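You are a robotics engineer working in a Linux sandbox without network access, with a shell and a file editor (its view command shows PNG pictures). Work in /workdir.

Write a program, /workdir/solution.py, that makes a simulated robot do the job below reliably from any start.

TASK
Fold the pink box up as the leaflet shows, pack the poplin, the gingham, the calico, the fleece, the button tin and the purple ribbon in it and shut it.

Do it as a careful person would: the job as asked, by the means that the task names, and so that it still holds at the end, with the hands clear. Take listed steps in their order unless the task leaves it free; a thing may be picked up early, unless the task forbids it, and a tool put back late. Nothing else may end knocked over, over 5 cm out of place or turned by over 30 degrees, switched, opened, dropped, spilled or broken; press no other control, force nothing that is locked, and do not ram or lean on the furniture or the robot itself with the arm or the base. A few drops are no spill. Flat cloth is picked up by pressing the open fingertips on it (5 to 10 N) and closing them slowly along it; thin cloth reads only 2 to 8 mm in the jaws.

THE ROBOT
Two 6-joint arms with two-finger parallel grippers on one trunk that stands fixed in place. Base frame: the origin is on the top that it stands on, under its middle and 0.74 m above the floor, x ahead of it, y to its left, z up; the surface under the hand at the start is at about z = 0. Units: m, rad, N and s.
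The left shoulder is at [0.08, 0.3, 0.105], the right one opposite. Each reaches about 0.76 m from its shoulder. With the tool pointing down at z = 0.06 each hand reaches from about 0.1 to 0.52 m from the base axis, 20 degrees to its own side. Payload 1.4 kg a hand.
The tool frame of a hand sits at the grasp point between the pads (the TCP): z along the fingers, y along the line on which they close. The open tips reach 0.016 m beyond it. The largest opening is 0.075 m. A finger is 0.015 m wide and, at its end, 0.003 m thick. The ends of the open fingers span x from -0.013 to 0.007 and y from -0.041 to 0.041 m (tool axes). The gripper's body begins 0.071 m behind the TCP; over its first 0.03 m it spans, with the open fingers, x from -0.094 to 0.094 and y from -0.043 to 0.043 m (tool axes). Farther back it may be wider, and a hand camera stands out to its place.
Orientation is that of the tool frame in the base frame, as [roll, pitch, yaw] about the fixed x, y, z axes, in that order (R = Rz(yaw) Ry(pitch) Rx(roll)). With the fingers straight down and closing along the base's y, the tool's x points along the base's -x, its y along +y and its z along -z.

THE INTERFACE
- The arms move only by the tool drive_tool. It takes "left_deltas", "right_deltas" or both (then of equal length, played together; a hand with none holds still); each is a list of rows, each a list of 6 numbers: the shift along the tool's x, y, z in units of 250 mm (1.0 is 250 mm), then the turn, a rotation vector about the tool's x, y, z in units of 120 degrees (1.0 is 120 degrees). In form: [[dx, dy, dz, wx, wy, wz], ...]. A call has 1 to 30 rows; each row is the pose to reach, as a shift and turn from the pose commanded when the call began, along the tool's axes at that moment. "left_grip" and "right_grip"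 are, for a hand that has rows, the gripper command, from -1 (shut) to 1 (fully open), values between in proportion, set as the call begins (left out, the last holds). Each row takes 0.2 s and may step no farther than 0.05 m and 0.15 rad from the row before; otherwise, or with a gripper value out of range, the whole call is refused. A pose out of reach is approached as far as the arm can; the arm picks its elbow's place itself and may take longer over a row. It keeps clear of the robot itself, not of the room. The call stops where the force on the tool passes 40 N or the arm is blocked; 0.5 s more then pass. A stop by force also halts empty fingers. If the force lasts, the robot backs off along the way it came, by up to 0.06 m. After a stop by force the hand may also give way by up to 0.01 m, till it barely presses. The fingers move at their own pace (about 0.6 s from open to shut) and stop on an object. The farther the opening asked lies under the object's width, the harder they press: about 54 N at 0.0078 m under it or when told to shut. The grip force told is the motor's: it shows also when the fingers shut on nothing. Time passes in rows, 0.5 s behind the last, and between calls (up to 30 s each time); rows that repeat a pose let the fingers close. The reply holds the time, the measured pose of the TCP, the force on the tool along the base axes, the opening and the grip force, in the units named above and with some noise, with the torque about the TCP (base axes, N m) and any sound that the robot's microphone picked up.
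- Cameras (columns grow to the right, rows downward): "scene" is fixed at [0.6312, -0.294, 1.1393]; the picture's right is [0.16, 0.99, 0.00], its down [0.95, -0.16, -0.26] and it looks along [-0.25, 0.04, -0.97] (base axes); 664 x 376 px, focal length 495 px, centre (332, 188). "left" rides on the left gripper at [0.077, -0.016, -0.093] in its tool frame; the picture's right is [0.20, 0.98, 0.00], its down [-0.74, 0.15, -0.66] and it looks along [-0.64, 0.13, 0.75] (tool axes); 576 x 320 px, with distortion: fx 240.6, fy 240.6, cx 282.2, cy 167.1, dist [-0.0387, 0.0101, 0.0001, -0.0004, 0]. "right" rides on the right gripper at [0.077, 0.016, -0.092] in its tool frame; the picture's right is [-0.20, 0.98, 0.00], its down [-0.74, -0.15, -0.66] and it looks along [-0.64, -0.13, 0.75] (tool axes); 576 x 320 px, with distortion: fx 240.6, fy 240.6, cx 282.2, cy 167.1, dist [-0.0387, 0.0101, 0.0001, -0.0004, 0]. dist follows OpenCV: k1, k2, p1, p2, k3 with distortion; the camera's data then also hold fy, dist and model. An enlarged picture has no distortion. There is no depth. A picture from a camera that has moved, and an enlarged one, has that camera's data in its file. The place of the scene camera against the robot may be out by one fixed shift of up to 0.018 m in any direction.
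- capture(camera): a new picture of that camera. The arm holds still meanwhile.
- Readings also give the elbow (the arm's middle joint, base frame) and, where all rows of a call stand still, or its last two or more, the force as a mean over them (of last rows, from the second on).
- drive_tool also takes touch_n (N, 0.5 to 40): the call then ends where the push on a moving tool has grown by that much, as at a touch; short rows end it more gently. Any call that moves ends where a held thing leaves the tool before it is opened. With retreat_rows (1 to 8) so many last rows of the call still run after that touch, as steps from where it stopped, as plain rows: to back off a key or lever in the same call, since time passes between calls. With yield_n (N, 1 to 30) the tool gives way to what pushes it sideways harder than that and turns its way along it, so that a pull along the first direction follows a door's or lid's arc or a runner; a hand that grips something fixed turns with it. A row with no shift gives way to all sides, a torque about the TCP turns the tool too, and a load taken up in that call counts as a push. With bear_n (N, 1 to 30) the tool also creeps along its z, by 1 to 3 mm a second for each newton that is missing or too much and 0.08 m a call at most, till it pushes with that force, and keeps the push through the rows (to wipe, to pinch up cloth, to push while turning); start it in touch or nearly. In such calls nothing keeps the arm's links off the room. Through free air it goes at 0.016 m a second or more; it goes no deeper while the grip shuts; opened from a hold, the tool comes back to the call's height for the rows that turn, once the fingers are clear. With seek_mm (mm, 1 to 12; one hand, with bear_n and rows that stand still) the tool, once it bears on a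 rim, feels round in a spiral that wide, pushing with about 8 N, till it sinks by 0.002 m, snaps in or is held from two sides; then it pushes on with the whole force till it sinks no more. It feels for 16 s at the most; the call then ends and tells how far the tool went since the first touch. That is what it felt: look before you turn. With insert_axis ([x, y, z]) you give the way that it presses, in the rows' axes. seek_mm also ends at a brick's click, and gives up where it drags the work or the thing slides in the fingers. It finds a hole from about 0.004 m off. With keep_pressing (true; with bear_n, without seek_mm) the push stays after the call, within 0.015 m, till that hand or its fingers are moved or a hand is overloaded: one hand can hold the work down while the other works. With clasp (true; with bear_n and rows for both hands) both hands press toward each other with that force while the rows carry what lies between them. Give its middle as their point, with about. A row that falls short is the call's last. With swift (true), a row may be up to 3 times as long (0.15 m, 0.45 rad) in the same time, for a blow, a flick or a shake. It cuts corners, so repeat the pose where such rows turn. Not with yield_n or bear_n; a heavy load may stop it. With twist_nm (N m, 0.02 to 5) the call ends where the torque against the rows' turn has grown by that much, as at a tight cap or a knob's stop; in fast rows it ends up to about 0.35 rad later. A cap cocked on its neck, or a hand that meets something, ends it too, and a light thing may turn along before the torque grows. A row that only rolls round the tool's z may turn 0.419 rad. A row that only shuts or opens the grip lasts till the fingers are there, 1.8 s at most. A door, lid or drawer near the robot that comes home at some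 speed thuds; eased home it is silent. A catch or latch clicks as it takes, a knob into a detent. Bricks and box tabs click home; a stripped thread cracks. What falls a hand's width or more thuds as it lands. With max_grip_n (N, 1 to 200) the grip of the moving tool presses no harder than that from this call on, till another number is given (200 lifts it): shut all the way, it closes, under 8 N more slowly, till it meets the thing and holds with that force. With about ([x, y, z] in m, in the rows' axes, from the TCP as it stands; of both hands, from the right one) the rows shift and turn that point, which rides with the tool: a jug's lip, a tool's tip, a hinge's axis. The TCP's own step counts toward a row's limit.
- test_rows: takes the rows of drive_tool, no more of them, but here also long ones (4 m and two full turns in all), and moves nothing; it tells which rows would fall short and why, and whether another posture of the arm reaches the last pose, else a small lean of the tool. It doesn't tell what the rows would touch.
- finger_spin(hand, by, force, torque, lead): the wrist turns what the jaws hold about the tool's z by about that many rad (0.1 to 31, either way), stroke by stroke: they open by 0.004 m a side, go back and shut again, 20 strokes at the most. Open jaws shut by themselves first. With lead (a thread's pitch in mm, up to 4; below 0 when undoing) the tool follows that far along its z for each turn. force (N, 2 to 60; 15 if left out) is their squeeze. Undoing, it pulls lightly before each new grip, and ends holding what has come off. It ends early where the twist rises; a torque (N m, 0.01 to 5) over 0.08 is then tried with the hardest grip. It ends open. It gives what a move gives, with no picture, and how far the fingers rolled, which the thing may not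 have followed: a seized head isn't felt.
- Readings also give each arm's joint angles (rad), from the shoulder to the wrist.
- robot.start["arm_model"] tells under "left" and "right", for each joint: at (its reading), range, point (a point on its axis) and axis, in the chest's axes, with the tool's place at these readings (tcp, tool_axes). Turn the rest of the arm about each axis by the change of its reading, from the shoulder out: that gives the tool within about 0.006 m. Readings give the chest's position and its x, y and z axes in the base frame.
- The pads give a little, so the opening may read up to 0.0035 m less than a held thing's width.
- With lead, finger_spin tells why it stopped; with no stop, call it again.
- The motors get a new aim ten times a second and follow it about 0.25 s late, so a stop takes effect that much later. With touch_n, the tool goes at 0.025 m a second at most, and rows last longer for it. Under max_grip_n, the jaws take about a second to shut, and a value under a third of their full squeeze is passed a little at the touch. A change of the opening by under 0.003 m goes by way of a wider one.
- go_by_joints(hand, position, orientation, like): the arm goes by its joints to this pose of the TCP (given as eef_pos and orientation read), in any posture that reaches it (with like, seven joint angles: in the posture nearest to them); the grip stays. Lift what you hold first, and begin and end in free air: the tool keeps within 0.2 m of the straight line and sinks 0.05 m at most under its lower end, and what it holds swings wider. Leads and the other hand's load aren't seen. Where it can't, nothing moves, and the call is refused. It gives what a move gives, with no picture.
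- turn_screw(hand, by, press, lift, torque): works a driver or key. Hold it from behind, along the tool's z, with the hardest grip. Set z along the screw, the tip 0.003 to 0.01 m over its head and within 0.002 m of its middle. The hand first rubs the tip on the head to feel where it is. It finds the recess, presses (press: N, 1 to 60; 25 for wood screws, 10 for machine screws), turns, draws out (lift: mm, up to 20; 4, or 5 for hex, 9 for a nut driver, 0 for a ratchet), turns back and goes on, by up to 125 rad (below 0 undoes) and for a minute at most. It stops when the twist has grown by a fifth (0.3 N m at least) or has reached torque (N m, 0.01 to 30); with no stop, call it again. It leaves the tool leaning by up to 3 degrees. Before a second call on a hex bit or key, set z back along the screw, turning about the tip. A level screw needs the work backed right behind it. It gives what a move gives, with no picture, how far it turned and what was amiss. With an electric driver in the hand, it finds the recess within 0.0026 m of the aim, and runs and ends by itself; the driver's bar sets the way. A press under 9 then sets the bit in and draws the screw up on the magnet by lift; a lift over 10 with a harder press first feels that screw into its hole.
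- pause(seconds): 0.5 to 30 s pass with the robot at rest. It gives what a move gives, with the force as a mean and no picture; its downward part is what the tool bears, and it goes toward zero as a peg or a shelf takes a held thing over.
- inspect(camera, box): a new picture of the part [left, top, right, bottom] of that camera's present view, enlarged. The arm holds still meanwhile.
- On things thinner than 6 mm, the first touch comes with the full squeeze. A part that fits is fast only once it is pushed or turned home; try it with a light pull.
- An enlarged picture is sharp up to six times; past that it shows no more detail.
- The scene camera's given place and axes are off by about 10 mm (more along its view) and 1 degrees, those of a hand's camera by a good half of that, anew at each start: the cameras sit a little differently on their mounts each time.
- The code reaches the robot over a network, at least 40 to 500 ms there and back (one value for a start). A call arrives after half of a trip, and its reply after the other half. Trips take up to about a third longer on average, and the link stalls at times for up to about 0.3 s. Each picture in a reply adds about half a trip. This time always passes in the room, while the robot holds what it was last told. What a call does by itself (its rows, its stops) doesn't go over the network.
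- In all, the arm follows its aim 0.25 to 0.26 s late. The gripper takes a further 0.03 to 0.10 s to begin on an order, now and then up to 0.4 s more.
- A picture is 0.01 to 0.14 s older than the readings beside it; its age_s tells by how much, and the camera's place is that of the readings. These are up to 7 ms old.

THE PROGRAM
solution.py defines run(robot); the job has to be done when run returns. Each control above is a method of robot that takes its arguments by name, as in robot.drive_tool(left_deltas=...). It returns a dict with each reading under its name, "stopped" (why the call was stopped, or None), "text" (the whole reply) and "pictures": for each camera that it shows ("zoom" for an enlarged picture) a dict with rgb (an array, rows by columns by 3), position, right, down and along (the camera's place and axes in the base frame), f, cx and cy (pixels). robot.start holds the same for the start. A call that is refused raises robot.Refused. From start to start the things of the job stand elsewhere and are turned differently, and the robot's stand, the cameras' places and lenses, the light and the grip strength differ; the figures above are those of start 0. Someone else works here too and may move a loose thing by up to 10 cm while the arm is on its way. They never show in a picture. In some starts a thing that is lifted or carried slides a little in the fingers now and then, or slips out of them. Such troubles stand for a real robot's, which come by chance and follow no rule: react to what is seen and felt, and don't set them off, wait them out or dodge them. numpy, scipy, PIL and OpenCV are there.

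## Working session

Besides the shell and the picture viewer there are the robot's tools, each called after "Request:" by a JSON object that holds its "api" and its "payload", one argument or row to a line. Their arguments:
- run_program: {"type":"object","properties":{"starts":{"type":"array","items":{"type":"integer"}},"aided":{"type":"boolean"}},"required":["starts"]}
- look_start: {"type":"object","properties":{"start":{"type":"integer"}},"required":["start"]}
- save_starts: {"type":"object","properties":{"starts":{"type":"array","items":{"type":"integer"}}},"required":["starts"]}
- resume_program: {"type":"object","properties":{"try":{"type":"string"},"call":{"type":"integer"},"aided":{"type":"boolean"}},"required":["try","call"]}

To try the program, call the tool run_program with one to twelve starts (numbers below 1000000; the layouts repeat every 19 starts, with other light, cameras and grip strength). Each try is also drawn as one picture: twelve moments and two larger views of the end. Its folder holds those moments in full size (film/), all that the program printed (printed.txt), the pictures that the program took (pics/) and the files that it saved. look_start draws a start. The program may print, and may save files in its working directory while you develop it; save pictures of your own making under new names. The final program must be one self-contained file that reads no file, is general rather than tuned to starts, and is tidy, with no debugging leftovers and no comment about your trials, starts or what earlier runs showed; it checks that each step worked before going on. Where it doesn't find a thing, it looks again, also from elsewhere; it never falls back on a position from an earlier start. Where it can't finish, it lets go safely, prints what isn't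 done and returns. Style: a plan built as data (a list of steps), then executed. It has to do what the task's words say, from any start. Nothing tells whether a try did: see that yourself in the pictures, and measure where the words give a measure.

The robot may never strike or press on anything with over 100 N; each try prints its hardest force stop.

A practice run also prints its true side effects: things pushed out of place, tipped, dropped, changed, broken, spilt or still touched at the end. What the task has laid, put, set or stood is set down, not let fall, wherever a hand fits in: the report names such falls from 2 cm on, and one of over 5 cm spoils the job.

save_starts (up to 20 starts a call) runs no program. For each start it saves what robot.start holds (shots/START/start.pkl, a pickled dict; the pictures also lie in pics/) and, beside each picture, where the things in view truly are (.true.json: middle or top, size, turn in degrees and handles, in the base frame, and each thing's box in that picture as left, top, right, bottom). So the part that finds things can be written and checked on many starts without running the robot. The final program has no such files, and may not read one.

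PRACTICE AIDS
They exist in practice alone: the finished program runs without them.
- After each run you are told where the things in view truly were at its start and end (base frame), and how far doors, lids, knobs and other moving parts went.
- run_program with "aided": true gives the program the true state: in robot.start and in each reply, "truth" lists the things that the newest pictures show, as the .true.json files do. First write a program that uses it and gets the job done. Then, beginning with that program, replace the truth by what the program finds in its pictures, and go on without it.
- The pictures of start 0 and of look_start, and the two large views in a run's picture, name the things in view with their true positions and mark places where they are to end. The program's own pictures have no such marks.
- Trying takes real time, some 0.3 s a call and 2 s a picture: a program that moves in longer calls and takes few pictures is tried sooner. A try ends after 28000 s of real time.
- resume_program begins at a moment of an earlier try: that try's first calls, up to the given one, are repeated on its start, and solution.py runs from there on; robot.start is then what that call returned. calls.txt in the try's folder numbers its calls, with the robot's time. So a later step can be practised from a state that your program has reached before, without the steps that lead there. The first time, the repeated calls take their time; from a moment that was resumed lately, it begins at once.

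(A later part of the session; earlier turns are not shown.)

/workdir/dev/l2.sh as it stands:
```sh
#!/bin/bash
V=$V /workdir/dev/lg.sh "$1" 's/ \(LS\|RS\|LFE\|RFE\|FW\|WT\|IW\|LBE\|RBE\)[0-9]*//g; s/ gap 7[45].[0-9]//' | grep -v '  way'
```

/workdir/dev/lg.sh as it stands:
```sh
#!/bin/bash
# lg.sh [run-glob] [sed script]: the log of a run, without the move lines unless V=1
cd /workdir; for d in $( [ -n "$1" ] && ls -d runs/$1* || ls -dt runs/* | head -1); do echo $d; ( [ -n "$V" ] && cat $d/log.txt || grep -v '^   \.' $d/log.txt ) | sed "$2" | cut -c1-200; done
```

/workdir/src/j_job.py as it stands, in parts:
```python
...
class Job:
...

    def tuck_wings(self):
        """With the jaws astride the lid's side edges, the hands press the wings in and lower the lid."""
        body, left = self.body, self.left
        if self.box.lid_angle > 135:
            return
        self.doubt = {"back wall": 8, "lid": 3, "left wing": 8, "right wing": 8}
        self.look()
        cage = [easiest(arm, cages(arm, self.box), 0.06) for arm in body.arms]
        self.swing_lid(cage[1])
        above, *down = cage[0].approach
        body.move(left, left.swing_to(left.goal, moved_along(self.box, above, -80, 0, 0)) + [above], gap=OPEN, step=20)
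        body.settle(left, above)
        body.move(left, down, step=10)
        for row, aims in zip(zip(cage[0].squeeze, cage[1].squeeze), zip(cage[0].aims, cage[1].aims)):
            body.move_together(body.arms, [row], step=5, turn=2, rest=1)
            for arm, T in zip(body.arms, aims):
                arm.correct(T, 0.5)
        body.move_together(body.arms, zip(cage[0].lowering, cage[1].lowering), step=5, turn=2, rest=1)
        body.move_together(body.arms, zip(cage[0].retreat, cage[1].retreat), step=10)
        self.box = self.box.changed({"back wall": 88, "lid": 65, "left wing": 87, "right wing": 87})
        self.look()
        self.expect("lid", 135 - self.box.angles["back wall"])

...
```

```bash
cd /workdir; for d in runs/084*; do echo $d $(ls $d/pics/*.png | wc -l) $(stat -c %y $d/pics/* | sort | sed -n '1p;$p' | cut -c12-19) $(stat -c %y $d/log.txt | cut -c12-19); done; for s in 11 15 6; do V=1 dev/lg.sh 084_start$s | sed -n '/^== 9 /,/^== 11 /p' | grep -v '^STOP\|  way\|FAILED.*slipped' | sed 's/ \(LS\|RS\|LBE\|RBE\)-\?[0-9]*//g' | head -42 | cut -c1-160; done
```

```text
runs/084_start11 125 00:00:00 00:00:00 09:17:02
runs/084_start15 121 00:00:00 00:00:00 09:15:38
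runs/084_start2 259 00:00:00 00:00:00 09:34:13
runs/084_start6 242 00:00:00 00:00:00 09:30:55
== 9 bend the front wall over call 314 t 615.4
  chk 318 0.84 d2/0.2 E[361 -406 -170.4] | T[362 -407 -169.0 0] LFE89 RFE89 FW49 WT41
   . 319 follow r tip (-0 -125 86) lag (1 -1 3) F (1 0 1) gap 49.6 T[362 -407 -169.0 0] LFE89 RFE89 FW49 WT41
   . 320 follow r tip (-0 -115 85) lag (3 -8 8) F (1 -0 2) gap 49.4 T[361 -407 -169.0 0] LFE89 RFE89 FW49 WT50 IW2
   . 321 follow r tip (-0 -100 80) lag (3 -11 11) F (2 -1 4) gap 49.4 T[361 -407 -169.0 0] LFE89 RFE89 FW50 WT65 IW6
   . 322 follow r tip (-1 -77 75) lag (3 -9 11) F (2 -2 3) gap 49.4 T[361 -407 -169.0 0] LFE89 RFE89 FW67 WT72 IW7
   . 323 follow r tip (-1 -63 64) lag (1 -4 7) F (-0 1 3) gap 49.6 T[361 -407 -169.0 0] LFE89 RFE89 FW86 WT73 IW7
   . 324 follow r tip (-1 -63 53) lag (-1 -2 7) F (-1 1 5) gap 49.6 T[361 -407 -169.0 0] LFE90 RFE90 FW87 WT80 IW9
   . 325 follow r tip (-1 -64 37) lag (-4 3 7) F (-1 0 4) gap 49.6 T[361 -407 -169.0 0] LFE93 RFE92 FW90 WT93 IW9
   . 326 follow r tip (-1 -65 30) lag (-6 6 11) F (-1 0 6) gap 49.6 T[361 -407 -169.0 0] LFE94 RFE93 FW91 WT98 IW13
   . 327 follow r tip (-0 -58 25) lag (-4 4 14) F (0 -0 6) gap 39.6 T[361 -404 -169.0 0] LFE93 RFE92 FW91 WT98 IW20
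   . 328 follow r tip (0 -57 10) lag (-4 4 9) F (0 1 5) gap 38.2 T[360 -401 -169.0 0] LFE92 RFE92 FW91 WT98 IW30
   . 329 follow r tip (0 -60 3) lag (-4 2 9) F (-0 -0 4) gap 38.2 T[360 -399 -169.0 0] LFE91 RFE91 FW90 WT98 IW30
   . 330 follow r tip (0 -63 3) lag (0 0 0) F (0 0 -1) gap 27.8 T[360 -402 -169.0 0] LFE89 RFE89 FW88 WT95 IW56
   . 331 follow r tip (-1 -59 4) lag (0 0 0) F (0 0 0) gap 20.6 T[362 -409 -169.0 0] LFE89 RFE89 FW88 WT75 IW87
   . 332 follow r tip (-1 -62 2) lag (0 0 0) F (0 -0 -1) gap 13.6 T[363 -411 -169.0 0] LFE90 RFE90 FW90 WT70 IW108
   . 333 follow r tip (-1 -64 3) lag (0 0 0) F (-0 -0 -0) gap 8.8 T[362 -409 -170.0 0] LFE90 RFE90 FW90 WT71 IW109
   . 334 grip r tip (-1 -65 2) lag (-0 -1 -0) F (0 0 0) gap 8.4 T[362 -409 -170.0 0] LFE90 RFE90 FW90 WT70 IW110
   . 335 grip r tip (-1 -64 2) lag (-0 -1 -0) F (-0 0 0) gap 23.2 T[361 -405 -170.0 0] LFE89 RFE89 FW88 WT71 IW90
   . 336 roll r tip (0 -65 60) lag (1 -1 -3) F (0 0 -1) gap 24.4 T[360 -400 -169.0 7] LFE89 RFE89 FW87 WT71 IW85
 fit 340 0.58 d4/0.5 E[360 -401 -170.8] | T[361 -402 -169.0 0] LFE88 RFE88 FW52 WT56 IW61
 fit 340 0.58 d4/0.5 E[360 -401 -170.8] | T[361 -402 -169.0 0] LFE88 RFE88 FW52 WT56 IW61
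 fit 340 0.89 d4/0.2 E[359 -401 -170.5] | T[361 -402 -169.0 0] LFE88 RFE88 FW52 WT56 IW61
 fit 340 0.58 d6/0.5 E[360 -401 -170.8] | T[361 -402 -169.0 0] LFE88 RFE88 FW52 WT56 IW61
 fit 340 0.89 d4/0.2 E[359 -401 -170.5] | T[361 -402 -169.0 0] LFE88 RFE88 FW52 WT56 IW61
== 10 roll the front wall in call 341 t 662.6
  chk 345 0.87 d0/0.0 E[359 -401 -170.4] | T[361 -402 -169.0 0] LFE88 RFE88 FW52 WT56 IW61
   . 346 seat_wall r tip (-1 -80 18) lag (-1 -3 5) F (-1 -0 3) gap 30.0 T[365 -418 -169.0 15] LFE88 RFE88 FW16 WT68 IW76
   . 347 grip r tip (-1 -77 18) lag (-1 -0 5) F (0 -1 3) gap 0.0 T[367 -427 -169.0 8] LFE88 RFE88 FW12 WT65 IW72
   . 348 seat_wall r tip (-2 -78 7) lag (-2 19 32) F (-1 1 14) gap 0.0 T[367 -427 -169.0 8] LFE88 RFE88 FW8 WT72 IW102
   . 349 grip r tip (-2 -69 13) lag (-2 28 38) F (-0 1 16) gap 22.8 T[367 -427 -169.0 6] LFE88 RFE88 FW6 WT74 IW111
   . 350 seat_wall r tip (-2 -72 20) lag (-2 4 8) F (-2 1 3) gap 24.0 T[367 -428 -169.0 2] LFE88 RFE88 FW3 WT65 IW76
   . 351 grip r tip (-1 -75 18) lag (-1 2 5) F (0 -0 2) gap 0.0 T[367 -430 -169.0 1] LFE88 RFE88 FW3 WT63 IW74
   . 352 seat_wall r tip (-2 -79 8) lag (-1 19 33) F (-0 1 14) gap 0.0 T[367 -430 -169.0 1] LFE88 RFE88 WT66 IW99
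   . 353 grip r tip (-2 -70 14) lag (-2 27 40) F (-0 1 16) gap 22.8 T[367 -430 -169.0 1] LFE88 RFE88 WT64 IW105
   . 354 seat_wall r tip (-1 -72 20) lag (-1 5 7) F (-2 0 2) gap 24.0 T[367 -430 -169.0 1] LFE88 RFE88 FW2 WT62 IW79
   . 355 grip r tip (0 -75 17) lag (0 1 4) F (0 -0 2) gap 0.0 T[367 -430 -169.0 1] LFE88 RFE88 FW2 WT62 IW74
   . 356 seat_wall r tip (-1 -81 8) lag (-1 17 34) F (-0 -1 15) gap 0.0 T[367 -430 -169.0 1] LFE88 RFE88 WT62 IW89
FAILED 357 move_together a move was cut short (stopped in row 2 (right hand): the force on the tool passed its limit at 40 N (the readings are from after the st
   . 357 grip r tip (1 -76 12) lag (0 0 0) F (0 -1 14) gap 24.0 T[368 -437 -168.0 1] LFE88 RFE88 FW5 WT63 IW76
   . 358 let_go r tip (-0 -75 13) lag (-1 1 1) F (-1 -0 3) gap 43.8 T[368 -442 -169.0 0] LFE88 RFE88 FW12 WT60 IW70
   . 359 let_go r tip (-0 -105 45) lag (-1 -2 -8) F (1 0 -1) gap 44.0 T[368 -442 -169.0 0] LFE88 RFE88 FW14 WT56 IW63
== 9 bend the front wall over call 315 t 590.8
  chk 319 0.90 d2/0.0 E[355 -402 -173.9] | T[353 -401 -174.0 0] LFE89 RFE89 FW48 WT41
   . 320 follow r tip (-1 -123 87) lag (-0 -0 5) F (-1 0 2) gap 49.9 T[353 -401 -174.0 0] LFE89 RFE89 FW46 WT41
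   . 321 follow r tip (-2 -114 86) lag (0 -7 9) F (1 -2 2) gap 49.9 T[353 -401 -174.0 0] LFE89 RFE89 FW45 WT52 IW3
   . 322 follow r tip (-1 -99 82) lag (1 -10 12) F (1 -1 4) gap 49.7 T[353 -401 -174.0 0] LFE89 RFE89 FW47 WT67 IW6
   . 323 follow r tip (-1 -77 76) lag (2 -10 12) F (-0 -1 3) gap 49.9 T[353 -401 -174.0 0] LFE89 RFE89 FW61 WT76 IW8
   . 324 follow r tip (-2 -62 64) lag (-1 -4 7) F (-2 1 4) gap 49.9 T[353 -401 -174.0 0] LFE89 RFE89 FW81 WT79 IW8
   . 325 follow r tip (-2 -61 53) lag (-3 0 6) F (-1 1 4) gap 49.9 T[353 -401 -174.0 0] LFE89 RFE90 FW84 WT86 IW9
   . 326 follow r tip (-2 -61 38) lag (-6 4 7) F (1 -0 3) gap 49.9 T[353 -401 -174.0 0] LFE91 RFE92 FW87 WT95 IW10
   . 327 follow r tip (-2 -63 31) lag (-8 7 12) F (0 1 6) gap 50.1 T[353 -401 -174.0 0] LFE90 RFE91 FW87 WT98 IW14
   . 328 follow r tip (-1 -59 26) lag (-6 2 15) F (-1 -1 7) gap 40.0 T[353 -398 -174.0 0] LFE90 RFE91 FW87 WT98 IW22
   . 329 follow r tip (-1 -57 11) lag (-6 3 10) F (0 1 4) gap 38.6 T[352 -394 -174.0 0] LFE89 RFE90 FW87 WT98 IW30
   . 330 follow r tip (-1 -58 4) lag (-6 2 10) F (0 1 4) gap 38.4 T[352 -393 -174.0 0] LFE89 RFE90 FW87 WT98 IW29
   . 331 follow r tip (1 -60 4) lag (-1 0 5) F (1 1 -1) gap 27.8 T[350 -398 -175.0 0] LFE89 RFE89 FW87 WT80 IW71
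   . 332 follow r tip (1 -60 4) lag (0 0 0) F (-2 1 -0) gap 23.7 T[351 -400 -175.0 0] LFE89 RFE89 FW88 WT83 IW75
   . 333 follow r tip (0 -61 4) lag (-0 4 2) F (1 -1 1) gap 16.3 T[351 -403 -175.0 0] LFE89 RFE89 FW88 WT77 IW92
   . 334 follow r tip (-0 -64 4) lag (0 0 0) F (0 -0 0) gap 12.4 T[352 -400 -174.0 0] LFE90 RFE90 FW89 WT70 IW105
   . 335 grip r tip (-0 -65 4) lag (-0 -0 -0) F (-0 0 0) gap 8.5 T[352 -402 -174.0 0] LFE90 RFE90 FW90 WT70 IW110
   . 336 grip r tip (-0 -64 4) lag (0 0 -0) F (0 0 -0) gap 22.8 T[351 -395 -175.0 0] LFE89 RFE89 FW87 WT67 IW92
   . 337 roll r tip (1 -66 60) lag (1 -2 -4) F (0 -0 -2) gap 23.9 T[350 -392 -174.0 6] LFE89 RFE89 FW87 WT65 IW91
 fit 341 0.52 d12/0.4 E[352 -387 -174.4] | T[350 -396 -174.0 0] LFE89 RFE89 FW52 WT56 IW60
 fit 341 0.52 d12/0.4 E[352 -387 -174.4] | T[350 -396 -174.0 0] LFE89 RFE89 FW52 WT56 IW60
 fit 341 0.89 d4/0.1 E[352 -397 -174.1] | T[350 -396 -174.0 0] LFE89 RFE89 FW52 WT56 IW60
 fit 341 0.52 d3/0.4 E[352 -387 -174.4] | T[350 -396 -174.0 0] LFE89 RFE89 FW52 WT56 IW60
 fit 341 0.89 d4/0.1 E[352 -397 -174.1] | T[350 -396 -174.0 0] LFE89 RFE89 FW52 WT56 IW60
== 10 roll the front wall in call 342 t 632.7
  chk 346 0.89 d0/0.0 E[352 -397 -174.1] | T[350 -396 -174.0 0] LFE89 RFE89 FW52 WT56 IW60
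   . 347 seat_wall r tip (-0 -79 19) lag (-0 -2 6) F (-1 -1 3) gap 29.9 T[352 -412 -174.0 15] LFE89 RFE89 FW16 WT70 IW75
   . 348 grip r tip (0 -77 18) lag (0 -0 5) F (0 -1 3) gap 0.0 T[353 -422 -174.0 5] LFE89 RFE88 FW11 WT66 IW72
   . 349 seat_wall r tip (-0 -77 7) lag (2 19 31) F (-1 1 13) gap 0.0 T[353 -422 -174.0 7] LFE89 RFE89 FW6 WT81 IW102
   . 350 grip r tip (-1 -69 14) lag (1 27 38) F (-1 1 15) gap 23.0 T[353 -422 -174.0 5] LFE89 RFE89 FW4 WT81 IW105
   . 351 seat_wall r tip (-0 -70 21) lag (-0 7 8) F (-0 0 4) gap 23.7 T[353 -422 -174.0 3] LFE89 RFE89 FW3 WT67 IW76
   . 352 grip r tip (0 -74 19) lag (0 2 6) F (1 0 2) gap 0.2 T[354 -424 -174.0 1] LFE89 RFE89 FW2 WT65 IW73
   . 353 seat_wall r tip (-1 -78 9) lag (2 18 34) F (-1 -1 15) gap 0.0 T[354 -424 -174.0 1] LFE89 RFE89 WT66 IW91
   . 354 grip r tip (-1 -71 16) lag (1 25 40) F (-1 0 16) gap 23.2 T[354 -424 -174.0 1] LFE89 RFE89 WT63 IW95
   . 355 seat_wall r tip (-1 -71 20) lag (-1 5 7) F (1 0 3) gap 23.9 T[354 -424 -174.0 1] LFE89 RFE89 WT63 IW79
   . 356 grip r tip (-1 -74 18) lag (-1 3 5) F (-0 -0 2) gap 0.0 T[354 -425 -174.0 1] LFE89 RFE89 WT64 IW74
   . 357 seat_wall r tip (-1 -74 6) lag (1 22 31) F (-1 1 12) gap 0.0 T[354 -425 -174.0 1] LFE89 RFE89 WT78 IW106
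   . 358 grip r tip (-2 -66 14) lag (0 30 39) F (-0 1 15) gap 23.0 T[354 -425 -174.0 1] LFE89 RFE89 WT78 IW107
   . 359 seat_wall r tip (1 -75 57) lag (1 2 -1) F (-0 0 -1) gap 23.9 T[354 -425 -174.0 0] LFE89 RFE89 FW14 WT56 IW61
 fit 363 0.47 d5/0.6 E[352 -402 -173.5] | T[354 -425 -174.0 0] LFE89 RFE89 FW14 WT56 IW61
 fit 363 0.47 d5/0.6 E[352 -402 -173.5] | T[354 -425 -174.0 0] LFE89 RFE89 FW14 WT56 IW61
== 9 bend the front wall over call 388 t 716.5
  chk 392 0.61 d7/0.2 E[355 -403 -173.3] | T[349 -408 -174.0 0] LFE89 RFE89 FW49 WT41
   . 393 follow r tip (-1 -127 83) lag (0 -0 1) F (-0 -1 -0) gap 50.0 T[349 -408 -174.0 0] LFE89 RFE89 FW49 WT41
   . 394 follow r tip (-0 -112 83) lag (2 -5 6) F (1 -1 1) gap 49.8 T[349 -410 -173.0 0] LFE89 RFE89 FW52 WT50 IW2
   . 395 follow r tip (-0 -98 79) lag (2 -8 9) F (0 -1 3) gap 49.8 T[349 -410 -173.0 0] LFE89 RFE89 FW54 WT64 IW5
   . 396 follow r tip (-1 -76 75) lag (2 -9 10) F (1 -2 3) gap 49.8 T[349 -410 -173.0 0] LFE89 RFE89 FW70 WT68 IW6
   . 397 follow r tip (-1 -64 65) lag (0 -5 8) F (-1 1 3) gap 49.8 T[349 -410 -173.0 0] LFE89 RFE89 FW86 WT70 IW6
   . 398 follow r tip (-1 -64 54) lag (-2 -2 8) F (-1 1 4) gap 49.8 T[349 -410 -173.0 0] LFE89 RFE91 FW89 WT79 IW8
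   . 399 follow r tip (-1 -64 39) lag (-5 2 8) F (-1 0 4) gap 50.0 T[349 -410 -173.0 0] LFE90 RFE92 FW91 WT92 IW9
   . 400 follow r tip (-1 -66 33) lag (-7 5 13) F (-1 1 7) gap 50.0 T[349 -410 -173.0 0] LFE90 RFE92 FW91 WT97 IW12
   . 401 follow r tip (-1 -61 29) lag (-5 0 18) F (-0 -1 11) gap 39.8 T[348 -407 -173.0 0] LFE90 RFE91 FW91 WT98 IW17
   . 402 follow r tip (-0 -56 10) lag (-5 5 9) F (-1 -0 5) gap 38.2 T[348 -402 -173.0 0] LFE90 RFE90 FW90 WT98 IW30
   . 403 follow r tip (0 -59 2) lag (-5 2 8) F (1 -1 5) gap 38.4 T[347 -399 -173.0 0] LFE90 RFE90 FW90 WT98 IW30
   . 404 follow r tip (1 -59 2) lag (-2 1 3) F (1 -2 1) gap 19.6 T[347 -409 -174.0 0] LFE89 RFE89 FW88 WT83 IW82
   . 405 follow r tip (0 -60 5) lag (0 0 0) F (1 -1 1) gap 20.4 T[347 -409 -174.0 0] LFE89 RFE89 FW88 WT73 IW89
   . 406 follow r tip (1 -60 4) lag (0 0 0) F (2 -0 -1) gap 15.2 T[347 -410 -174.0 0] LFE89 RFE89 FW89 WT74 IW97
   . 407 follow r tip (0 -66 3) lag (0 0 0) F (-2 1 -1) gap 12.8 T[348 -407 -173.0 0] LFE90 RFE90 FW90 WT75 IW104
   . 408 grip r tip (0 -65 3) lag (0 0 -0) F (-0 -0 -0) gap 8.4 T[348 -408 -173.0 0] LFE90 RFE90 FW90 WT78 IW102
   . 409 grip r tip (0 -65 3) lag (0 0 -0) F (0 -0 -0) gap 24.4 T[348 -408 -173.0 0] LFE90 RFE90 FW89 WT78 IW100
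   . 410 roll r tip (-0 -65 62) lag (-0 1 -1) F (1 0 -1) gap 24.4 T[348 -408 -173.0 0] LFE90 RFE90 FW89 WT78 IW100
 fit 414 0.81 d3/0.0 E[353 -399 -173.5] | T[348 -408 -173.0 0] LFE90 RFE90 FW89 WT78 IW100
== 10 roll the front wall in call 415 t 752.1
  chk 419 0.89 d1/0.4 E[353 -399 -173.1] | T[348 -408 -173.0 0] RFE90 FW89 WT78 IW100
   . 420 seat_wall r tip (-1 -67 18) lag (-1 1 2) F (-2 1 1) gap 30.4 T[348 -408 -173.0 0] RFE90 FW89 WT78 IW100
   . 421 grip r tip (-0 -68 17) lag (-0 1 1) F (-0 -0 0) gap 9.2 T[347 -409 -174.0 0] RFE90 FW90 WT79 IW102
NOTE 422 heard: click, click
   . 422 seat_wall r tip (-1 -69 1) lag (-3 2 13) F (0 -0 8) gap 9.4 T[347 -408 -174.0 0] RFE90 FW89 WT84 IW96
   . 423 grip r tip (-0 -69 2) lag (-3 2 14) F (1 -0 0) gap 24.4 T[347 -408 -174.0 0] RFE90 FW89 WT84 IW95
   . 424 seat_wall r tip (1 -68 59) lag (1 0 -1) F (2 -0 -1) gap 24.4 T[347 -408 -174.0 0] RFE90 FW89 WT84 IW95
 fit 428 0.82 d0/0.4 E[353 -399 -174.0] | T[347 -408 -174.0 0] RFE90 FW89 WT84 IW95
== 11 lock the front wall call 429 t 774.1
```

```bash
cd /workdir; V=1 dev/l2.sh 084_start2 | sed -n '/^== 18 /,/^== 19 /p' | cut -c1-170; for s in 2 6; do V=1 dev/l2.sh 084_start$s | sed -n '/^== 23 /,$p' | grep -v ' aim ' | sed 's/tuck_wings//' | cut -c1-130; done
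```

```text
== 18 pack the poplin call 657 t 1240.7
   .see 661 gingham 0.88 (361 36 8) 98 d (-8 -6) | T ('(372 29 16)', -82.0, 0)
  see 661 gingham 0.90 (360 37 8) 98 d (-1 1) | T ('(372 29 16)', -82.0, 0)
   . 663 settle r tip (-211 46 55) lag (1 -0 -1) F (-0 1 -0) gap 62.1 T[318 -182 -92.0 0] BW34 LW50
   . 664 pick r tip (-213 47 17) lag (-2 1 4) F (-1 0 1) gap 62.1 T[318 -182 -92.0 0] BW34 LW50
   . 665 settle r tip (-211 46 14) lag (-0 -0 1) F (0 -1 1) gap 62.1 T[318 -182 -92.0 0] BW34 LW50
   . 666 grip r tip (-212 46 13) lag (-0 -1 0) F (0 0 0) gap 43.5 T[318 -182 -92.0 0] BW34 LW50
   . 667 transfer r tip (-211 45 53) lag (0 -1 -3) F (0 -1 -1) gap 43.5 T[318 -182 -92.0 0] BW34 LW50
STOP 668 stopped in row 10 (right hand): the held thing left the tool; the commanded pose is now the measured one
FAILED 668 move_together something has slipped from the jaws
   . 668 transfer r tip (-123 20 55) lag (0 0 0) F (1 -1 -1) gap 14.2 T[318 -182 -92.0 0] BW34 LW50
   . 669 let_go r tip (-123 20 55) lag (0 1 0) F (-0 0 0) gap 34.2 T[318 -182 -92.0 0] BW34 LW50
   . 670 let_go r tip (-117 14 102) lag (1 0 -2) F (-1 -1 -0) gap 34.2 T[318 -182 -92.0 0] BW34 LW50
 fit 674 0.93 d1/0.2 E[312 -175 -90.8] BW34 | T[318 -182 -92.0 0] BW34 RW50
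   .see 677 gingham 0.75 (346 -16 8) 60 d (26 -16) | T ('(352 -24 16)', -120.0, 0)
  see 677 gingham 0.76 (346 -15 8) 60 d (-1 1) | T ('(352 -24 16)', -120.0, 0)
   .see 680 gingham 0.93 (340 -15 8) 60 d (-6 0) | T ('(352 -24 16)', -120.0, 0)
  see 680 gingham 0.84 (343 -11 0) 60 d (4 4) | T ('(352 -24 16)', -120.0, 0)
   . 682 settle r tip (-164 29 55) lag (0 0 0) F (1 0 0) gap 62.1 T[318 -182 -92.0 0] BW34 LW50
   . 683 pick r tip (-165 30 22) lag (-1 1 18) F (-1 1 8) gap 62.1 T[318 -182 -92.0 0] BW34 LW50
   . 684 settle r tip (-166 29 21) lag (-2 0 17) F (-1 3 12) gap 61.8 T[318 -182 -92.0 0] BW34 LW50
   . 685 settle r tip (-165 29 20) lag (-2 1 16) F (0 1 19) gap 61.8 T[318 -182 -92.0 0] BW34 LW50
   . 686 settle r tip (-166 29 20) lag (-2 0 16) F (-0 1 20) gap 61.8 T[318 -182 -92.0 0] BW34 LW50
STOP 687 stopped in row 1 (right hand): the force on the tool passed its limit at 40 N (the readings are from after the stop); the commanded pose is now the me
FAILED 687 move_together a move was cut short (stopped in row 1 (right hand): the force on the tool passed its limit at 40 N (the readings are from after the stop); the c
   . 687 grip r tip (-170 35 9) lag (0 0 0) F (-0 1 18) gap 51.6 T[318 -182 -92.0 0] BW34 LW50
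   . 688 let_go r tip (-169 35 8) lag (1 0 -1) F (0 -0 1) gap 71.6 T[318 -182 -92.0 0] BW34 LW50
   . 689 let_go r tip (-167 33 52) lag (1 -0 -7) F (2 -2 -1) gap 71.6 T[318 -182 -92.0 0] BW34 LW50
 fit 693 0.93 d1/0.1 E[312 -174 -90.7] BW34 | T[318 -182 -92.0 0] BW34 RW50
   .see 696 gingham 0.78 (345 -14 0) 60 d (2 -3) | T ('(354 -26 16)', -121.0, 11)
  see 696 gingham 0.91 (343 -17 8) 60 d (-2 -2) | T ('(354 -26 16)', -121.0, 11)
   . 698 settle r tip (-158 28 53) lag (-0 -1 -2) F (1 -0 -0) gap 62.6 T[318 -182 -92.0 0] BW34 LW50
   . 699 settle r tip (-158 29 54) lag (0 0 -1) F (-1 1 0) gap 62.6 T[318 -182 -92.0 0] BW34 LW50
   . 700 pick r tip (-159 30 17) lag (-1 1 5) F (-0 -1 1) gap 62.6 T[318 -182 -92.0 0] BW34 LW50
   . 701 settle r tip (-158 29 12) lag (0 1 -0) F (-1 1 0) gap 62.6 T[318 -182 -92.0 0] BW34 LW50
   . 702 grip r tip (-157 29 11) lag (1 0 -1) F (0 -0 0) gap 44.4 T[318 -182 -92.0 0] BW34 LW50
   . 703 transfer r tip (-157 28 50) lag (1 -1 -5) F (2 -2 -1) gap 44.4 T[318 -182 -92.0 0] BW34 LW50
   . 704 transfer r tip (-58 4 52) lag (-0 -1 -3) F (-1 0 0) gap 44.4 T[318 -182 -92.0 0] BW34 LW50
   . 705 settle r tip (-58 4 53) lag (0 -1 -2) F (-0 0 -1) gap 44.4 T[318 -182 -92.0 0] BW34 LW50
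   . 706 settle r tip (-57 6 56) lag (1 1 1) F (-2 1 -1) gap 44.4 T[318 -182 -92.0 0] BW34 LW50
  chk 709 0.93 d2/0.8 E[312 -173 -91.4] | T[318 -182 -92.0 0] BW34 LW50
  see 709 gingham 0.36 (318 -116 51) 172 d (-1 1) | T ('(326 -125 60)', 178.0, 11)
   . 710 transfer r tip (-58 6 55) lag (0 1 0) F (-0 0 -0) gap 44.4 T[318 -182 -92.0 0] BW34 LW50
   . 711 set_down r tip (-58 8 29) lag (0 3 6) F (-1 -0 2) gap 44.4 T[318 -182 -92.0 0] BW34
   . 712 grip r tip (-58 7 29) lag (0 2 6) F (-0 0 1) gap 51.3 T[318 -182 -92.0 0] BW34
   . 713 set_down r tip (-58 6 56) lag (0 1 1) F (1 0 -1) gap 51.3 T[318 -182 -92.0 0] BW34 LW50
   . 714 grip r tip (-58 7 56) lag (0 2 1) F (-0 1 0) T[318 -182 -92.0 0] BW34 LW50
   .see 716 gingham 0.43 (321 -113 19) 0 d (3 3) | T ('(329 -124 27)', 177.0, 0)
  see 716 gingham 0.44 (320 -114 19) 0 d (-1 -1) | T ('(329 -124 27)', 177.0, 0)
== 19 pack the gingham call 717 t 1336.4
== 23 pack the purple ribbon call 806 t 1466.6
 fit 810 0.94 d1/0.0 E[312 -173 -90.6] BW35 LID-1 LW50 RW55 | T[318 -182 -92.0 0] BW34 RW50
  chk 814 0.90 d0/0.5 E[312 -173 -91.2] | T[318 -182 -92.0 0] BW34 LW50 RW50 FL89
  chk 819 0.93 d0/0.3 E[312 -174 -91.0] | T[318 -182 -92.0 0] RW50 FL89
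   . 820 swing_lid l tip (-62 -53 41) lag (8 8 23) F (0 0 4) gap 49.9 T[318 -182 -92.0 0] RW50 FL89
   . 822 swing_lid r tip (90 -7 93) lag (-1 9 2) F (-1 1 1) T[318 -182 -92.0 0] LW50 RW50 FL89
   . 823 swing_lid l tip (-192 -69 87) lag (0 1 -0) F (1 -0 1) gap 49.9 T[318 -182 -92.0 0] LID49 LW50 RW50 FL89
   . 827  l tip (-109 -8 118) lag (-1 0 0) F (-3 -3 -2) T[317 -182 -92.0 0] BW91 LID49 LW50 RW50 FL89
   . 830  l tip (-91 -7 94) lag (-1 1 1) F (-1 -2 -1) T[317 -182 -92.0 0] BW91 LID49 LW50 RW50 FL89
   . 833  l tip (-90 -9 93) lag (0 1 2) F (0 1 0) T[317 -182 -92.0 0] BW91 LID49 LW50 RW50 FL89
   . 833  r tip (88 -7 93) lag (-2 4 0) F (-0 1 0) T[317 -182 -92.0 0] BW91 LID49 LW50 RW50 FL89
   . 836  l tip (-81 -9 95) lag (-3 -0 -0) F (-1 -1 -0) T[317 -182 -92.0 0] BW91 LID49 LW50 RW50 FL89
   . 836  r tip (82 -7 94) lag (3 3 -1) F (1 2 -0) T[317 -182 -92.0 0] BW91 LID49 LW50 RW50 FL89
   . 839  l tip (-79 -6 98) lag (-7 -1 -4) F (0 1 -0) T[316 -181 -93.0 0] BW91 LID45 LW57 RW57 FL89
   . 839  r tip (79 -5 98) lag (5 2 -3) F (2 1 -0) T[316 -181 -93.0 0] BW91 LID45 LW57 RW57 FL89
   . 842  l tip (-75 -2 102) lag (-11 1 -5) F (-1 2 0) T[316 -181 -93.0 0] BW90 LID42 LW68 RW65 FL89
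   . 842  r tip (75 -2 103) lag (9 3 -2) F (1 1 1) T[316 -181 -93.0 0] BW90 LID42 LW68 RW65 FL89
   . 845  l tip (-69 -2 103) lag (-15 1 -6) F (-3 0 0) T[315 -181 -93.0 0] BW89 LID41 LW79 RW80 FL89
   . 845  r tip (68 -1 104) lag (10 5 -3) F (2 1 0) T[315 -181 -93.0 0] BW89 LID41 LW79 RW80 FL89
   . 848  l tip (-64 -2 104) lag (-17 1 -6) F (-3 2 1) T[314 -180 -93.0 0] BW88 LID41 LW89 RW90 FL89
   . 848  r tip (62 -1 105) lag (11 5 -2) F (4 1 1) T[314 -180 -93.0 0] BW88 LID41 LW89 RW90 FL89
   . 851  l tip (-62 -5 100) lag (-15 1 -6) F (-2 1 1) T[314 -180 -93.0 0] BW88 LID44 LW92 RW91 FL89
   . 851  r tip (61 -4 101) lag (10 5 -2) F (3 1 2) T[314 -180 -93.0 0] BW88 LID44 LW92 RW91 FL89
   . 854  l tip (-59 -22 62) lag (-1 0 -3) F (-1 1 2) T[318 -181 -95.0 0] BW91 LID66 LW96 RW91 FL89
   . 854  r tip (62 -24 63) lag (2 1 1) F (2 -0 1) T[318 -181 -95.0 0] BW91 LID66 LW96 RW91 FL89
   . 857  l tip (-175 -16 106) lag (7 4 1) F (2 2 0) T[317 -182 -94.0 0] BW91 LID64 LW86 RW86 FL89
   . 857  r tip (176 -19 106) lag (-5 1 1) F (-0 -0 -0) T[317 -182 -94.0 0] BW91 LID64 LW86 RW86 FL89
 fit 862 0.96 d0/1.9 E[311 -174 -92.5] BW90 LID64 LW83 RW86 | T[317 -182 -94.0 0] BW91 LID64 LW86 RW86 FL89
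== 24 tuck the lid's wings in call 863 t 1550.2
  chk 867 0.95 d0/0.2 E[312 -174 -92.7] | T[317 -182 -94.0 0] BW91 LID64 LW86 RW86 FL89
   . 868 follow r tip (-1 -44 73) lag (-1 1 -0) F (-0 0 1) gap 56.0 T[317 -182 -94.0 0] BW91 LID64 LW86 FL89
   . 869 follow r tip (-3 -42 66) lag (-5 11 6) F (0 1 1) gap 56.0 T[317 -182 -94.0 0] BW91 LID66 LW86 FL89
   . 870 follow r tip (-0 -42 64) lag (-2 8 4) F (1 1 0) gap 48.1 T[316 -182 -94.0 0] BW91 LID69 LW86 FL95
   . 871 follow r tip (0 -42 62) lag (-1 5 2) F (-0 0 2) gap 41.2 T[314 -181 -94.0 0] BW91 LID72 LW86 FL106
   . 872 follow r tip (-0 -41 62) lag (-2 4 2) F (-0 -0 1) gap 35.1 T[314 -181 -94.0 0] BW91 LID73 LW86 FL117
   . 873 follow r tip (-0 -42 58) lag (-2 5 6) F (-0 -1 2) gap 35.4 T[314 -181 -94.0 0] BW91 LID75 LW86 FL116
   . 874 follow r tip (-1 -44 51) lag (-2 5 5) F (-0 0 1) gap 35.4 T[314 -181 -94.0 0] BW91 LID79 LW86 FL115
   . 875 follow r tip (-1 -46 49) lag (-2 6 3) F (1 -0 3) gap 40.6 T[314 -181 -94.0 0] BW91 LID82 LW86 FL97
   . 876 follow r tip (-0 -48 48) lag (-1 6 3) F (1 -0 3) gap 44.7 T[314 -181 -94.0 0] BW91 LID84 LW86 FL94
   . 877 follow r tip (-0 -48 43) lag (-0 6 3) F (1 -0 2) gap 44.4 T[314 -181 -94.0 0] BW91 LID88 LW87 FL92
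   . 880 shut r tip (-1 -50 41) lag (-4 17 7) F (-1 1 6) gap 44.7 T[314 -181 -94.0 0] BW91 LID90 LW87 FL91
   . 884 shut r tip (1 -51 84) lag (1 1 -4) F (1 1 -1) gap 44.4 T[314 -181 -94.0 0] BW91 LID90 LW87 FL90
 fit 888 0.94 d3/0.4 E[308 -174 -92.1] BW89 LID100 | T[314 -181 -94.0 0] BW91 LID90 LW87 RW87 FL90
== 25 shut the lid call 889 t 1599.3
== 23 pack the purple ribbon call 739 t 1335.5
 fit 743 0.89 d0/0.0 E[312 -173 -91.1] BW32 LID-1 LW56 RW54 | T[309 -182 -92.0 0] BW33 RW50
  chk 747 0.94 d1/0.5 E[311 -174 -91.6] | T[309 -182 -92.0 0] BW33 LW50 RW50 FL89
  chk 752 0.93 d1/0.2 E[311 -174 -91.3] | T[309 -182 -92.0 0] RW50 FL89
   . 753 swing_lid l tip (-62 -54 40) lag (10 6 21) F (1 -1 6) gap 49.6 T[309 -182 -92.0 0] RW50 FL89
   . 755 swing_lid r tip (90 -7 95) lag (-0 9 4) F (-0 1 1) T[308 -182 -92.0 0] LW49 RW50 FL89
   . 756 swing_lid l tip (-191 -71 88) lag (1 -1 0) F (1 1 -0) gap 49.6 T[308 -182 -92.0 0] LID48 LW49 RW50 FL89
   . 760  l tip (-108 -10 119) lag (-0 -1 1) F (-4 -3 -2) T[308 -182 -92.0 0] BW91 LID48 LW49 RW50 FL89
   . 763  l tip (-91 -8 94) lag (-1 1 1) F (-1 -2 -0) T[308 -182 -92.0 0] BW91 LID48 LW49 RW50 FL89
   . 766  l tip (-91 -8 93) lag (0 3 2) F (1 0 -1) T[308 -182 -92.0 0] BW91 LID49 LW49 RW50 FL89
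   . 766  r tip (90 -8 94) lag (1 2 2) F (-0 -0 0) T[308 -182 -92.0 0] BW91 LID49 LW49 RW50 FL89
   . 769  l tip (-81 -9 96) lag (-3 0 1) F (-2 -1 -2) T[308 -182 -92.0 0] BW91 LID48 LW50 RW50 FL89
   . 769  r tip (82 -8 95) lag (3 3 0) F (2 1 1) T[308 -182 -92.0 0] BW91 LID48 LW50 RW50 FL89
   . 772  l tip (-79 -6 98) lag (-7 -1 -4) F (-2 -0 0) T[307 -182 -92.0 0] BW91 LID45 LW56 RW54 FL89
   . 772  r tip (80 -5 99) lag (6 2 -3) F (1 0 0) T[307 -182 -92.0 0] BW91 LID45 LW56 RW54 FL89
   . 775  l tip (-74 -2 102) lag (-10 1 -5) F (-1 0 1) T[307 -181 -92.0 0] BW90 LID42 LW69 RW65 FL89
   . 775  r tip (75 -2 103) lag (9 3 -2) F (1 1 0) T[307 -181 -92.0 0] BW90 LID42 LW69 RW65 FL89
   . 778  l tip (-69 -1 103) lag (-15 1 -6) F (-3 -1 0) T[307 -181 -92.0 0] BW89 LID41 LW80 RW78 FL89
   . 778  r tip (68 -1 104) lag (10 5 -3) F (3 1 1) T[307 -181 -92.0 0] BW89 LID41 LW80 RW78 FL89
   . 781  l tip (-65 -1 104) lag (-18 2 -5) F (-5 0 -1) T[307 -181 -92.0 0] BW88 LID40 LW87 RW90 FL89
   . 781  r tip (61 0 105) lag (10 6 -2) F (4 0 0) T[307 -181 -92.0 0] BW88 LID40 LW87 RW90 FL89
   . 784  l tip (-62 -6 100) lag (-14 0 -6) F (-4 -0 0) T[307 -181 -92.0 0] BW89 LID44 LW93 RW91 FL89
   . 784  r tip (61 -4 101) lag (10 5 -2) F (3 0 1) T[307 -181 -92.0 0] BW89 LID44 LW93 RW91 FL89
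   . 787  l tip (-59 -20 62) lag (-1 3 -3) F (0 1 0) T[312 -183 -95.0 0] BW91 LID66 LW93 RW94 FL89
   . 787  r tip (62 -24 64) lag (2 1 1) F (1 -0 0) T[312 -183 -95.0 0] BW91 LID66 LW93 RW94 FL89
   . 790  l tip (-176 -17 106) lag (5 3 1) F (2 1 1) T[308 -186 -91.0 0] BW90 LID61 LW86 RW86 FL89
   . 790  r tip (177 -20 105) lag (-5 0 -0) F (-1 -1 -1) T[308 -186 -91.0 0] BW90 LID61 LW86 RW86 FL89
 fit 795 0.94 d5/0.1 E[311 -178 -90.9] BW91 LID60 LW83 RW87 | T[308 -186 -91.0 0] BW90 LID61 LW86 RW86 FL89
== 24 tuck the lid's wings in call 796 t 1414.6
  chk 800 0.93 d1/0.3 E[312 -178 -91.2] | T[308 -186 -91.0 0] BW90 LID61 LW86 RW86 FL89
   . 801 follow r tip (1 -42 81) lag (1 -0 2) F (-0 -1 0) gap 56.0 T[308 -186 -91.0 0] BW90 LID61 LW86 FL89
   . 802 follow r tip (-0 -45 68) lag (-2 8 8) F (0 2 1) gap 56.0 T[308 -186 -91.0 0] BW91 LID66 LW86 FL89
   . 803 follow r tip (1 -44 68) lag (-1 6 7) F (-0 -1 2) gap 48.2 T[308 -186 -91.0 0] BW91 LID68 LW86 FL89
   . 804 follow r tip (0 -43 66) lag (-1 4 6) F (0 1 1) gap 43.6 T[307 -186 -91.0 0] BW91 LID70 LW86 FL95
   . 805 follow r tip (2 -44 65) lag (0 1 5) F (-1 -0 2) gap 35.2 T[307 -186 -91.0 0] BW91 LID72 LW86 FL98
   . 806 follow r tip (1 -45 59) lag (-1 2 7) F (-0 -0 2) gap 35.2 T[307 -186 -91.0 0] BW91 LID75 LW86 FL96
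   . 807 follow r tip (1 -46 53) lag (-1 3 7) F (-1 -0 3) gap 35.0 T[307 -186 -91.0 0] BW90 LID79 LW86 FL96
   . 808 follow r tip (0 -48 52) lag (-1 4 6) F (0 -0 1) gap 40.0 T[307 -186 -91.0 0] BW91 LID81 LW86 FL96
   . 809 follow r tip (0 -50 51) lag (0 4 5) F (-0 1 2) gap 45.2 T[307 -186 -91.0 0] BW91 LID84 LW86 FL95
   . 810 follow r tip (0 -51 45) lag (1 3 5) F (1 -0 2) gap 45.2 T[307 -186 -91.0 0] BW91 LID88 LW87 FL92
   . 813 shut r tip (0 -53 41) lag (-2 15 7) F (-1 2 4) gap 45.2 T[307 -186 -91.0 0] BW91 LID90 LW87 FL90
   . 817 shut r tip (2 -52 88) lag (2 -0 -0) F (0 -1 -1) gap 45.2 T[306 -186 -91.0 0] BW91 LID91 LW87 FL90
 fit 821 0.89 d1/0.0 E[311 -179 -90.9] BW89 LID89 | T[306 -186 -91.0 0] BW91 LID91 LW87 RW87 FL90
== 25 shut the lid call 822 t 1461.3
```

```bash
cd /workdir; cat src/i_items.py; grep -n "def roll\|def seat\|def draw\|def latch" old/*.py | head -20
```

```text
# ---------------------------------------------------------------- the things to pack

THING_HEIGHT, BOARD = 16.5 * MM, 8 * MM
VIEW_CELL, THING_SPAN = 1.5 * MM, 32     # the pictures are laid out in such cells, a thing's looks in so many each way


def ramp(value, none, full):
    return np.clip((value - none) / (full - none), 0, 1)


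def colour_maps(rgb):
    """How much each cell of a view from above looks like each colour. The mat's colour is (120, 150, 133)."""
    r, g, b = cv2.split(blur(rgb, 1))
    total = r + g + b + 30
    red, yellow = (r - g) / total, (g - b) / total
    sharp = rgb.sum(2) + 30
    return {
        "white": ramp(np.hypot(red - 0.012, yellow - 0.022), 0.055, 0.03) * ramp(total, 280, 380),
        "teal": ramp(red, -0.015, -0.04) * ramp(total / cv2.dilate(total, np.ones((35, 35))), 0.62, 0.74),
        "check": ramp(blur(red - 2 * yellow, 1.5), 0.02, 0.06),
        "beige": ramp(np.hypot(red - 0.042, 0.7 * (yellow - 0.074)), 0.03, 0.015),
        "yellow": ramp(yellow, 0.1, 0.15) * ramp(red, 0.11, 0.08),
        "tan": ramp(np.hypot(red - 0.075, yellow - 0.085), 0.04, 0.02),
        "red": ramp(red - yellow, 0.03, 0.09),
        "dark": ramp(total / blur(total, 5), 0.85, 0.6),
        "print": ramp(sharp / cv2.morphologyEx(sharp, cv2.MORPH_CLOSE, np.ones((5, 5))), 0.98, 0.9),
    }


def patch(x, y, length, width):
    return lambda u, v: (abs(u - x) < length / 2) & (abs(v - y) < width / 2)


def ring(inner, outer, y=0):
    return lambda u, v: (inner <= np.hypot(u, v - y)) & (np.hypot(u, v - y) < outer)


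def cloth_looks(colour):
    def border(u, v):
        return patch(0, 0, 88, 54)(u, v) & ~patch(0, 0, 78, 44)(u, v)

    return [(colour, patch(-25, 0, 26, 42), 1), (colour, patch(25, 0, 26, 42), 1), ("white", patch(0, 0, 16, 40), 1),
            (colour, border, -0.6)]


@dataclass(eq=False)
class Thing:
    """A thing to pack. Its looks list colours, the areas (mm) that have them, and below 0 those that don't."""
    name: str
    round: bool
    looks: list
    T: np.ndarray = None        # the middle of its underside, x along its length
    slot: tuple = None          # where in the box it has been put

    def seen_in(self, picture, middle, reach):
        """Its likeliest pose within reach of a point on the surface that bears it, and how alike it looks there."""
        size = np.int32(2 * (np.broadcast_to(reach, 2) / VIEW_CELL + THING_SPAN))
        corner = middle[:2] - size / 2 * VIEW_CELL
        rgb = picture.from_above(picture.balanced, corner, size, VIEW_CELL, middle[2] + THING_HEIGHT)
        hidden = smoothed((rgb.max(2) < 110) & (np.ptp(rgb, axis=2) < 16), 1, 11)
        colours = {name: np.float32(np.where(hidden, 0.25, image)) for name, image in colour_maps(rgb).items()}
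        cells = np.stack(np.meshgrid(*[np.arange(-THING_SPAN, THING_SPAN + 1) * VIEW_CELL / MM] * 2), -1)
        found = []
        for yaw in np.arange(24) * (15 if self.round else 7.5):
            likeness = 1
            for colour, area, weight in self.looks:
                kernel = np.float32(area(*np.moveaxis(cells @ rot(Z * yaw)[:2, :2], -1, 0)))
                share = cv2.matchTemplate(colours[colour], kernel / kernel.sum(), cv2.TM_CCORR)
                likeness = likeness * ((weight < 0) + weight * share)
            _, best, _, cell = cv2.minMaxLoc(likeness)
            found.append((best, yaw, cell))
        best, yaw, cell = max(found)
        return pose((*(corner + (vec(*cell) + THING_SPAN) * VIEW_CELL), middle[2]), rot(Z * yaw)), best


def things_to_pack():
    return [Thing("poplin", False, cloth_looks("teal")), Thing("gingham", False, cloth_looks("check")),
            Thing("calico", False, cloth_looks("beige")), Thing("fleece", False, cloth_looks("yellow")),
            Thing("button tin", True, [("red", ring(0, 6, 6), 1), ("white", ring(10, 15, 6), 1), ("print", patch(0, -7, 24, 4), 1),
                                      ("print", ring(16, 20), -1)]),
            Thing("purple ribbon", True, [("dark", ring(0, 4.5), 1), ("tan", ring(8, 21), 1), ("tan", ring(23, 28), -0.6)])]


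def layouts(things):
    """The ways left to share out the box (mm): two stacks of cloth side by side, and the round things next to them."""
    for side, stacks, row in itertools.product((-58, 58), sorted(set(itertools.permutations((0, 0, 1, 1))))[::-1],
                                               ((-22, 34), (34, -22))):
        slots = [(-side * s, 5, 3 + 16 * stacks[:i].count(s)) for i, s in enumerate(stacks)] + [(side, y, 3) for y in row]
        if all(thing.slot in (None, slot) for thing, slot in zip(things, slots)):
            yield slots


@dataclass
class Transfer:
    lean: float
    above: np.ndarray
    grasp: np.ndarray
    carry: list
    place: np.ndarray

    def __iter__(self):
        return iter([self.grasp, self.place, self.above] + self.carry)


def transfers(arm, box, thing, goal):
    """Take a thing across its width, and carry it level to a goal, just over the box's walls."""
    rim = box.rim()
    rim = rim[rim[:, 2] > 0.03]
    spins = (0, 35, -35, 70, -70) if thing.round else (0, 180)
    for lean, *turns in itertools.product((0, 10, -10, 20, -20, 30, -30, 40, -40), spins, spins):
        hold = tip_at(Z * (4 + 6 * abs(np.sin(lean * DEG))) * MM, rot(-Y * lean) @ DOWN)
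        start, end = [pose(T[:3, 3], (arm.facing(T[:3, 3]) @ DOWN if thing.round else T[:3, :3]) @ rot(Z * turn))
                      for T, turn in zip((thing.T, goal), turns)]
        if ease(arm, [start @ hold, end @ hold]) > 0:
            way = [between(start, end, t) for t in np.linspace(0, 1, 8)]
            carry = [raised(T, 51 - T[2, 3] / MM) @ hold for T in way]
            if min(hand_clearance(T, rim, 56) for T in [start @ hold, end @ hold] + carry) > 2 * MM:
                yield Transfer(lean, carry[0], start @ hold, carry, end @ hold)


old/harness1.py:30:def draw(box,pic,tag=''):
old/y5.py:9:def roll(j,lean=5):
```

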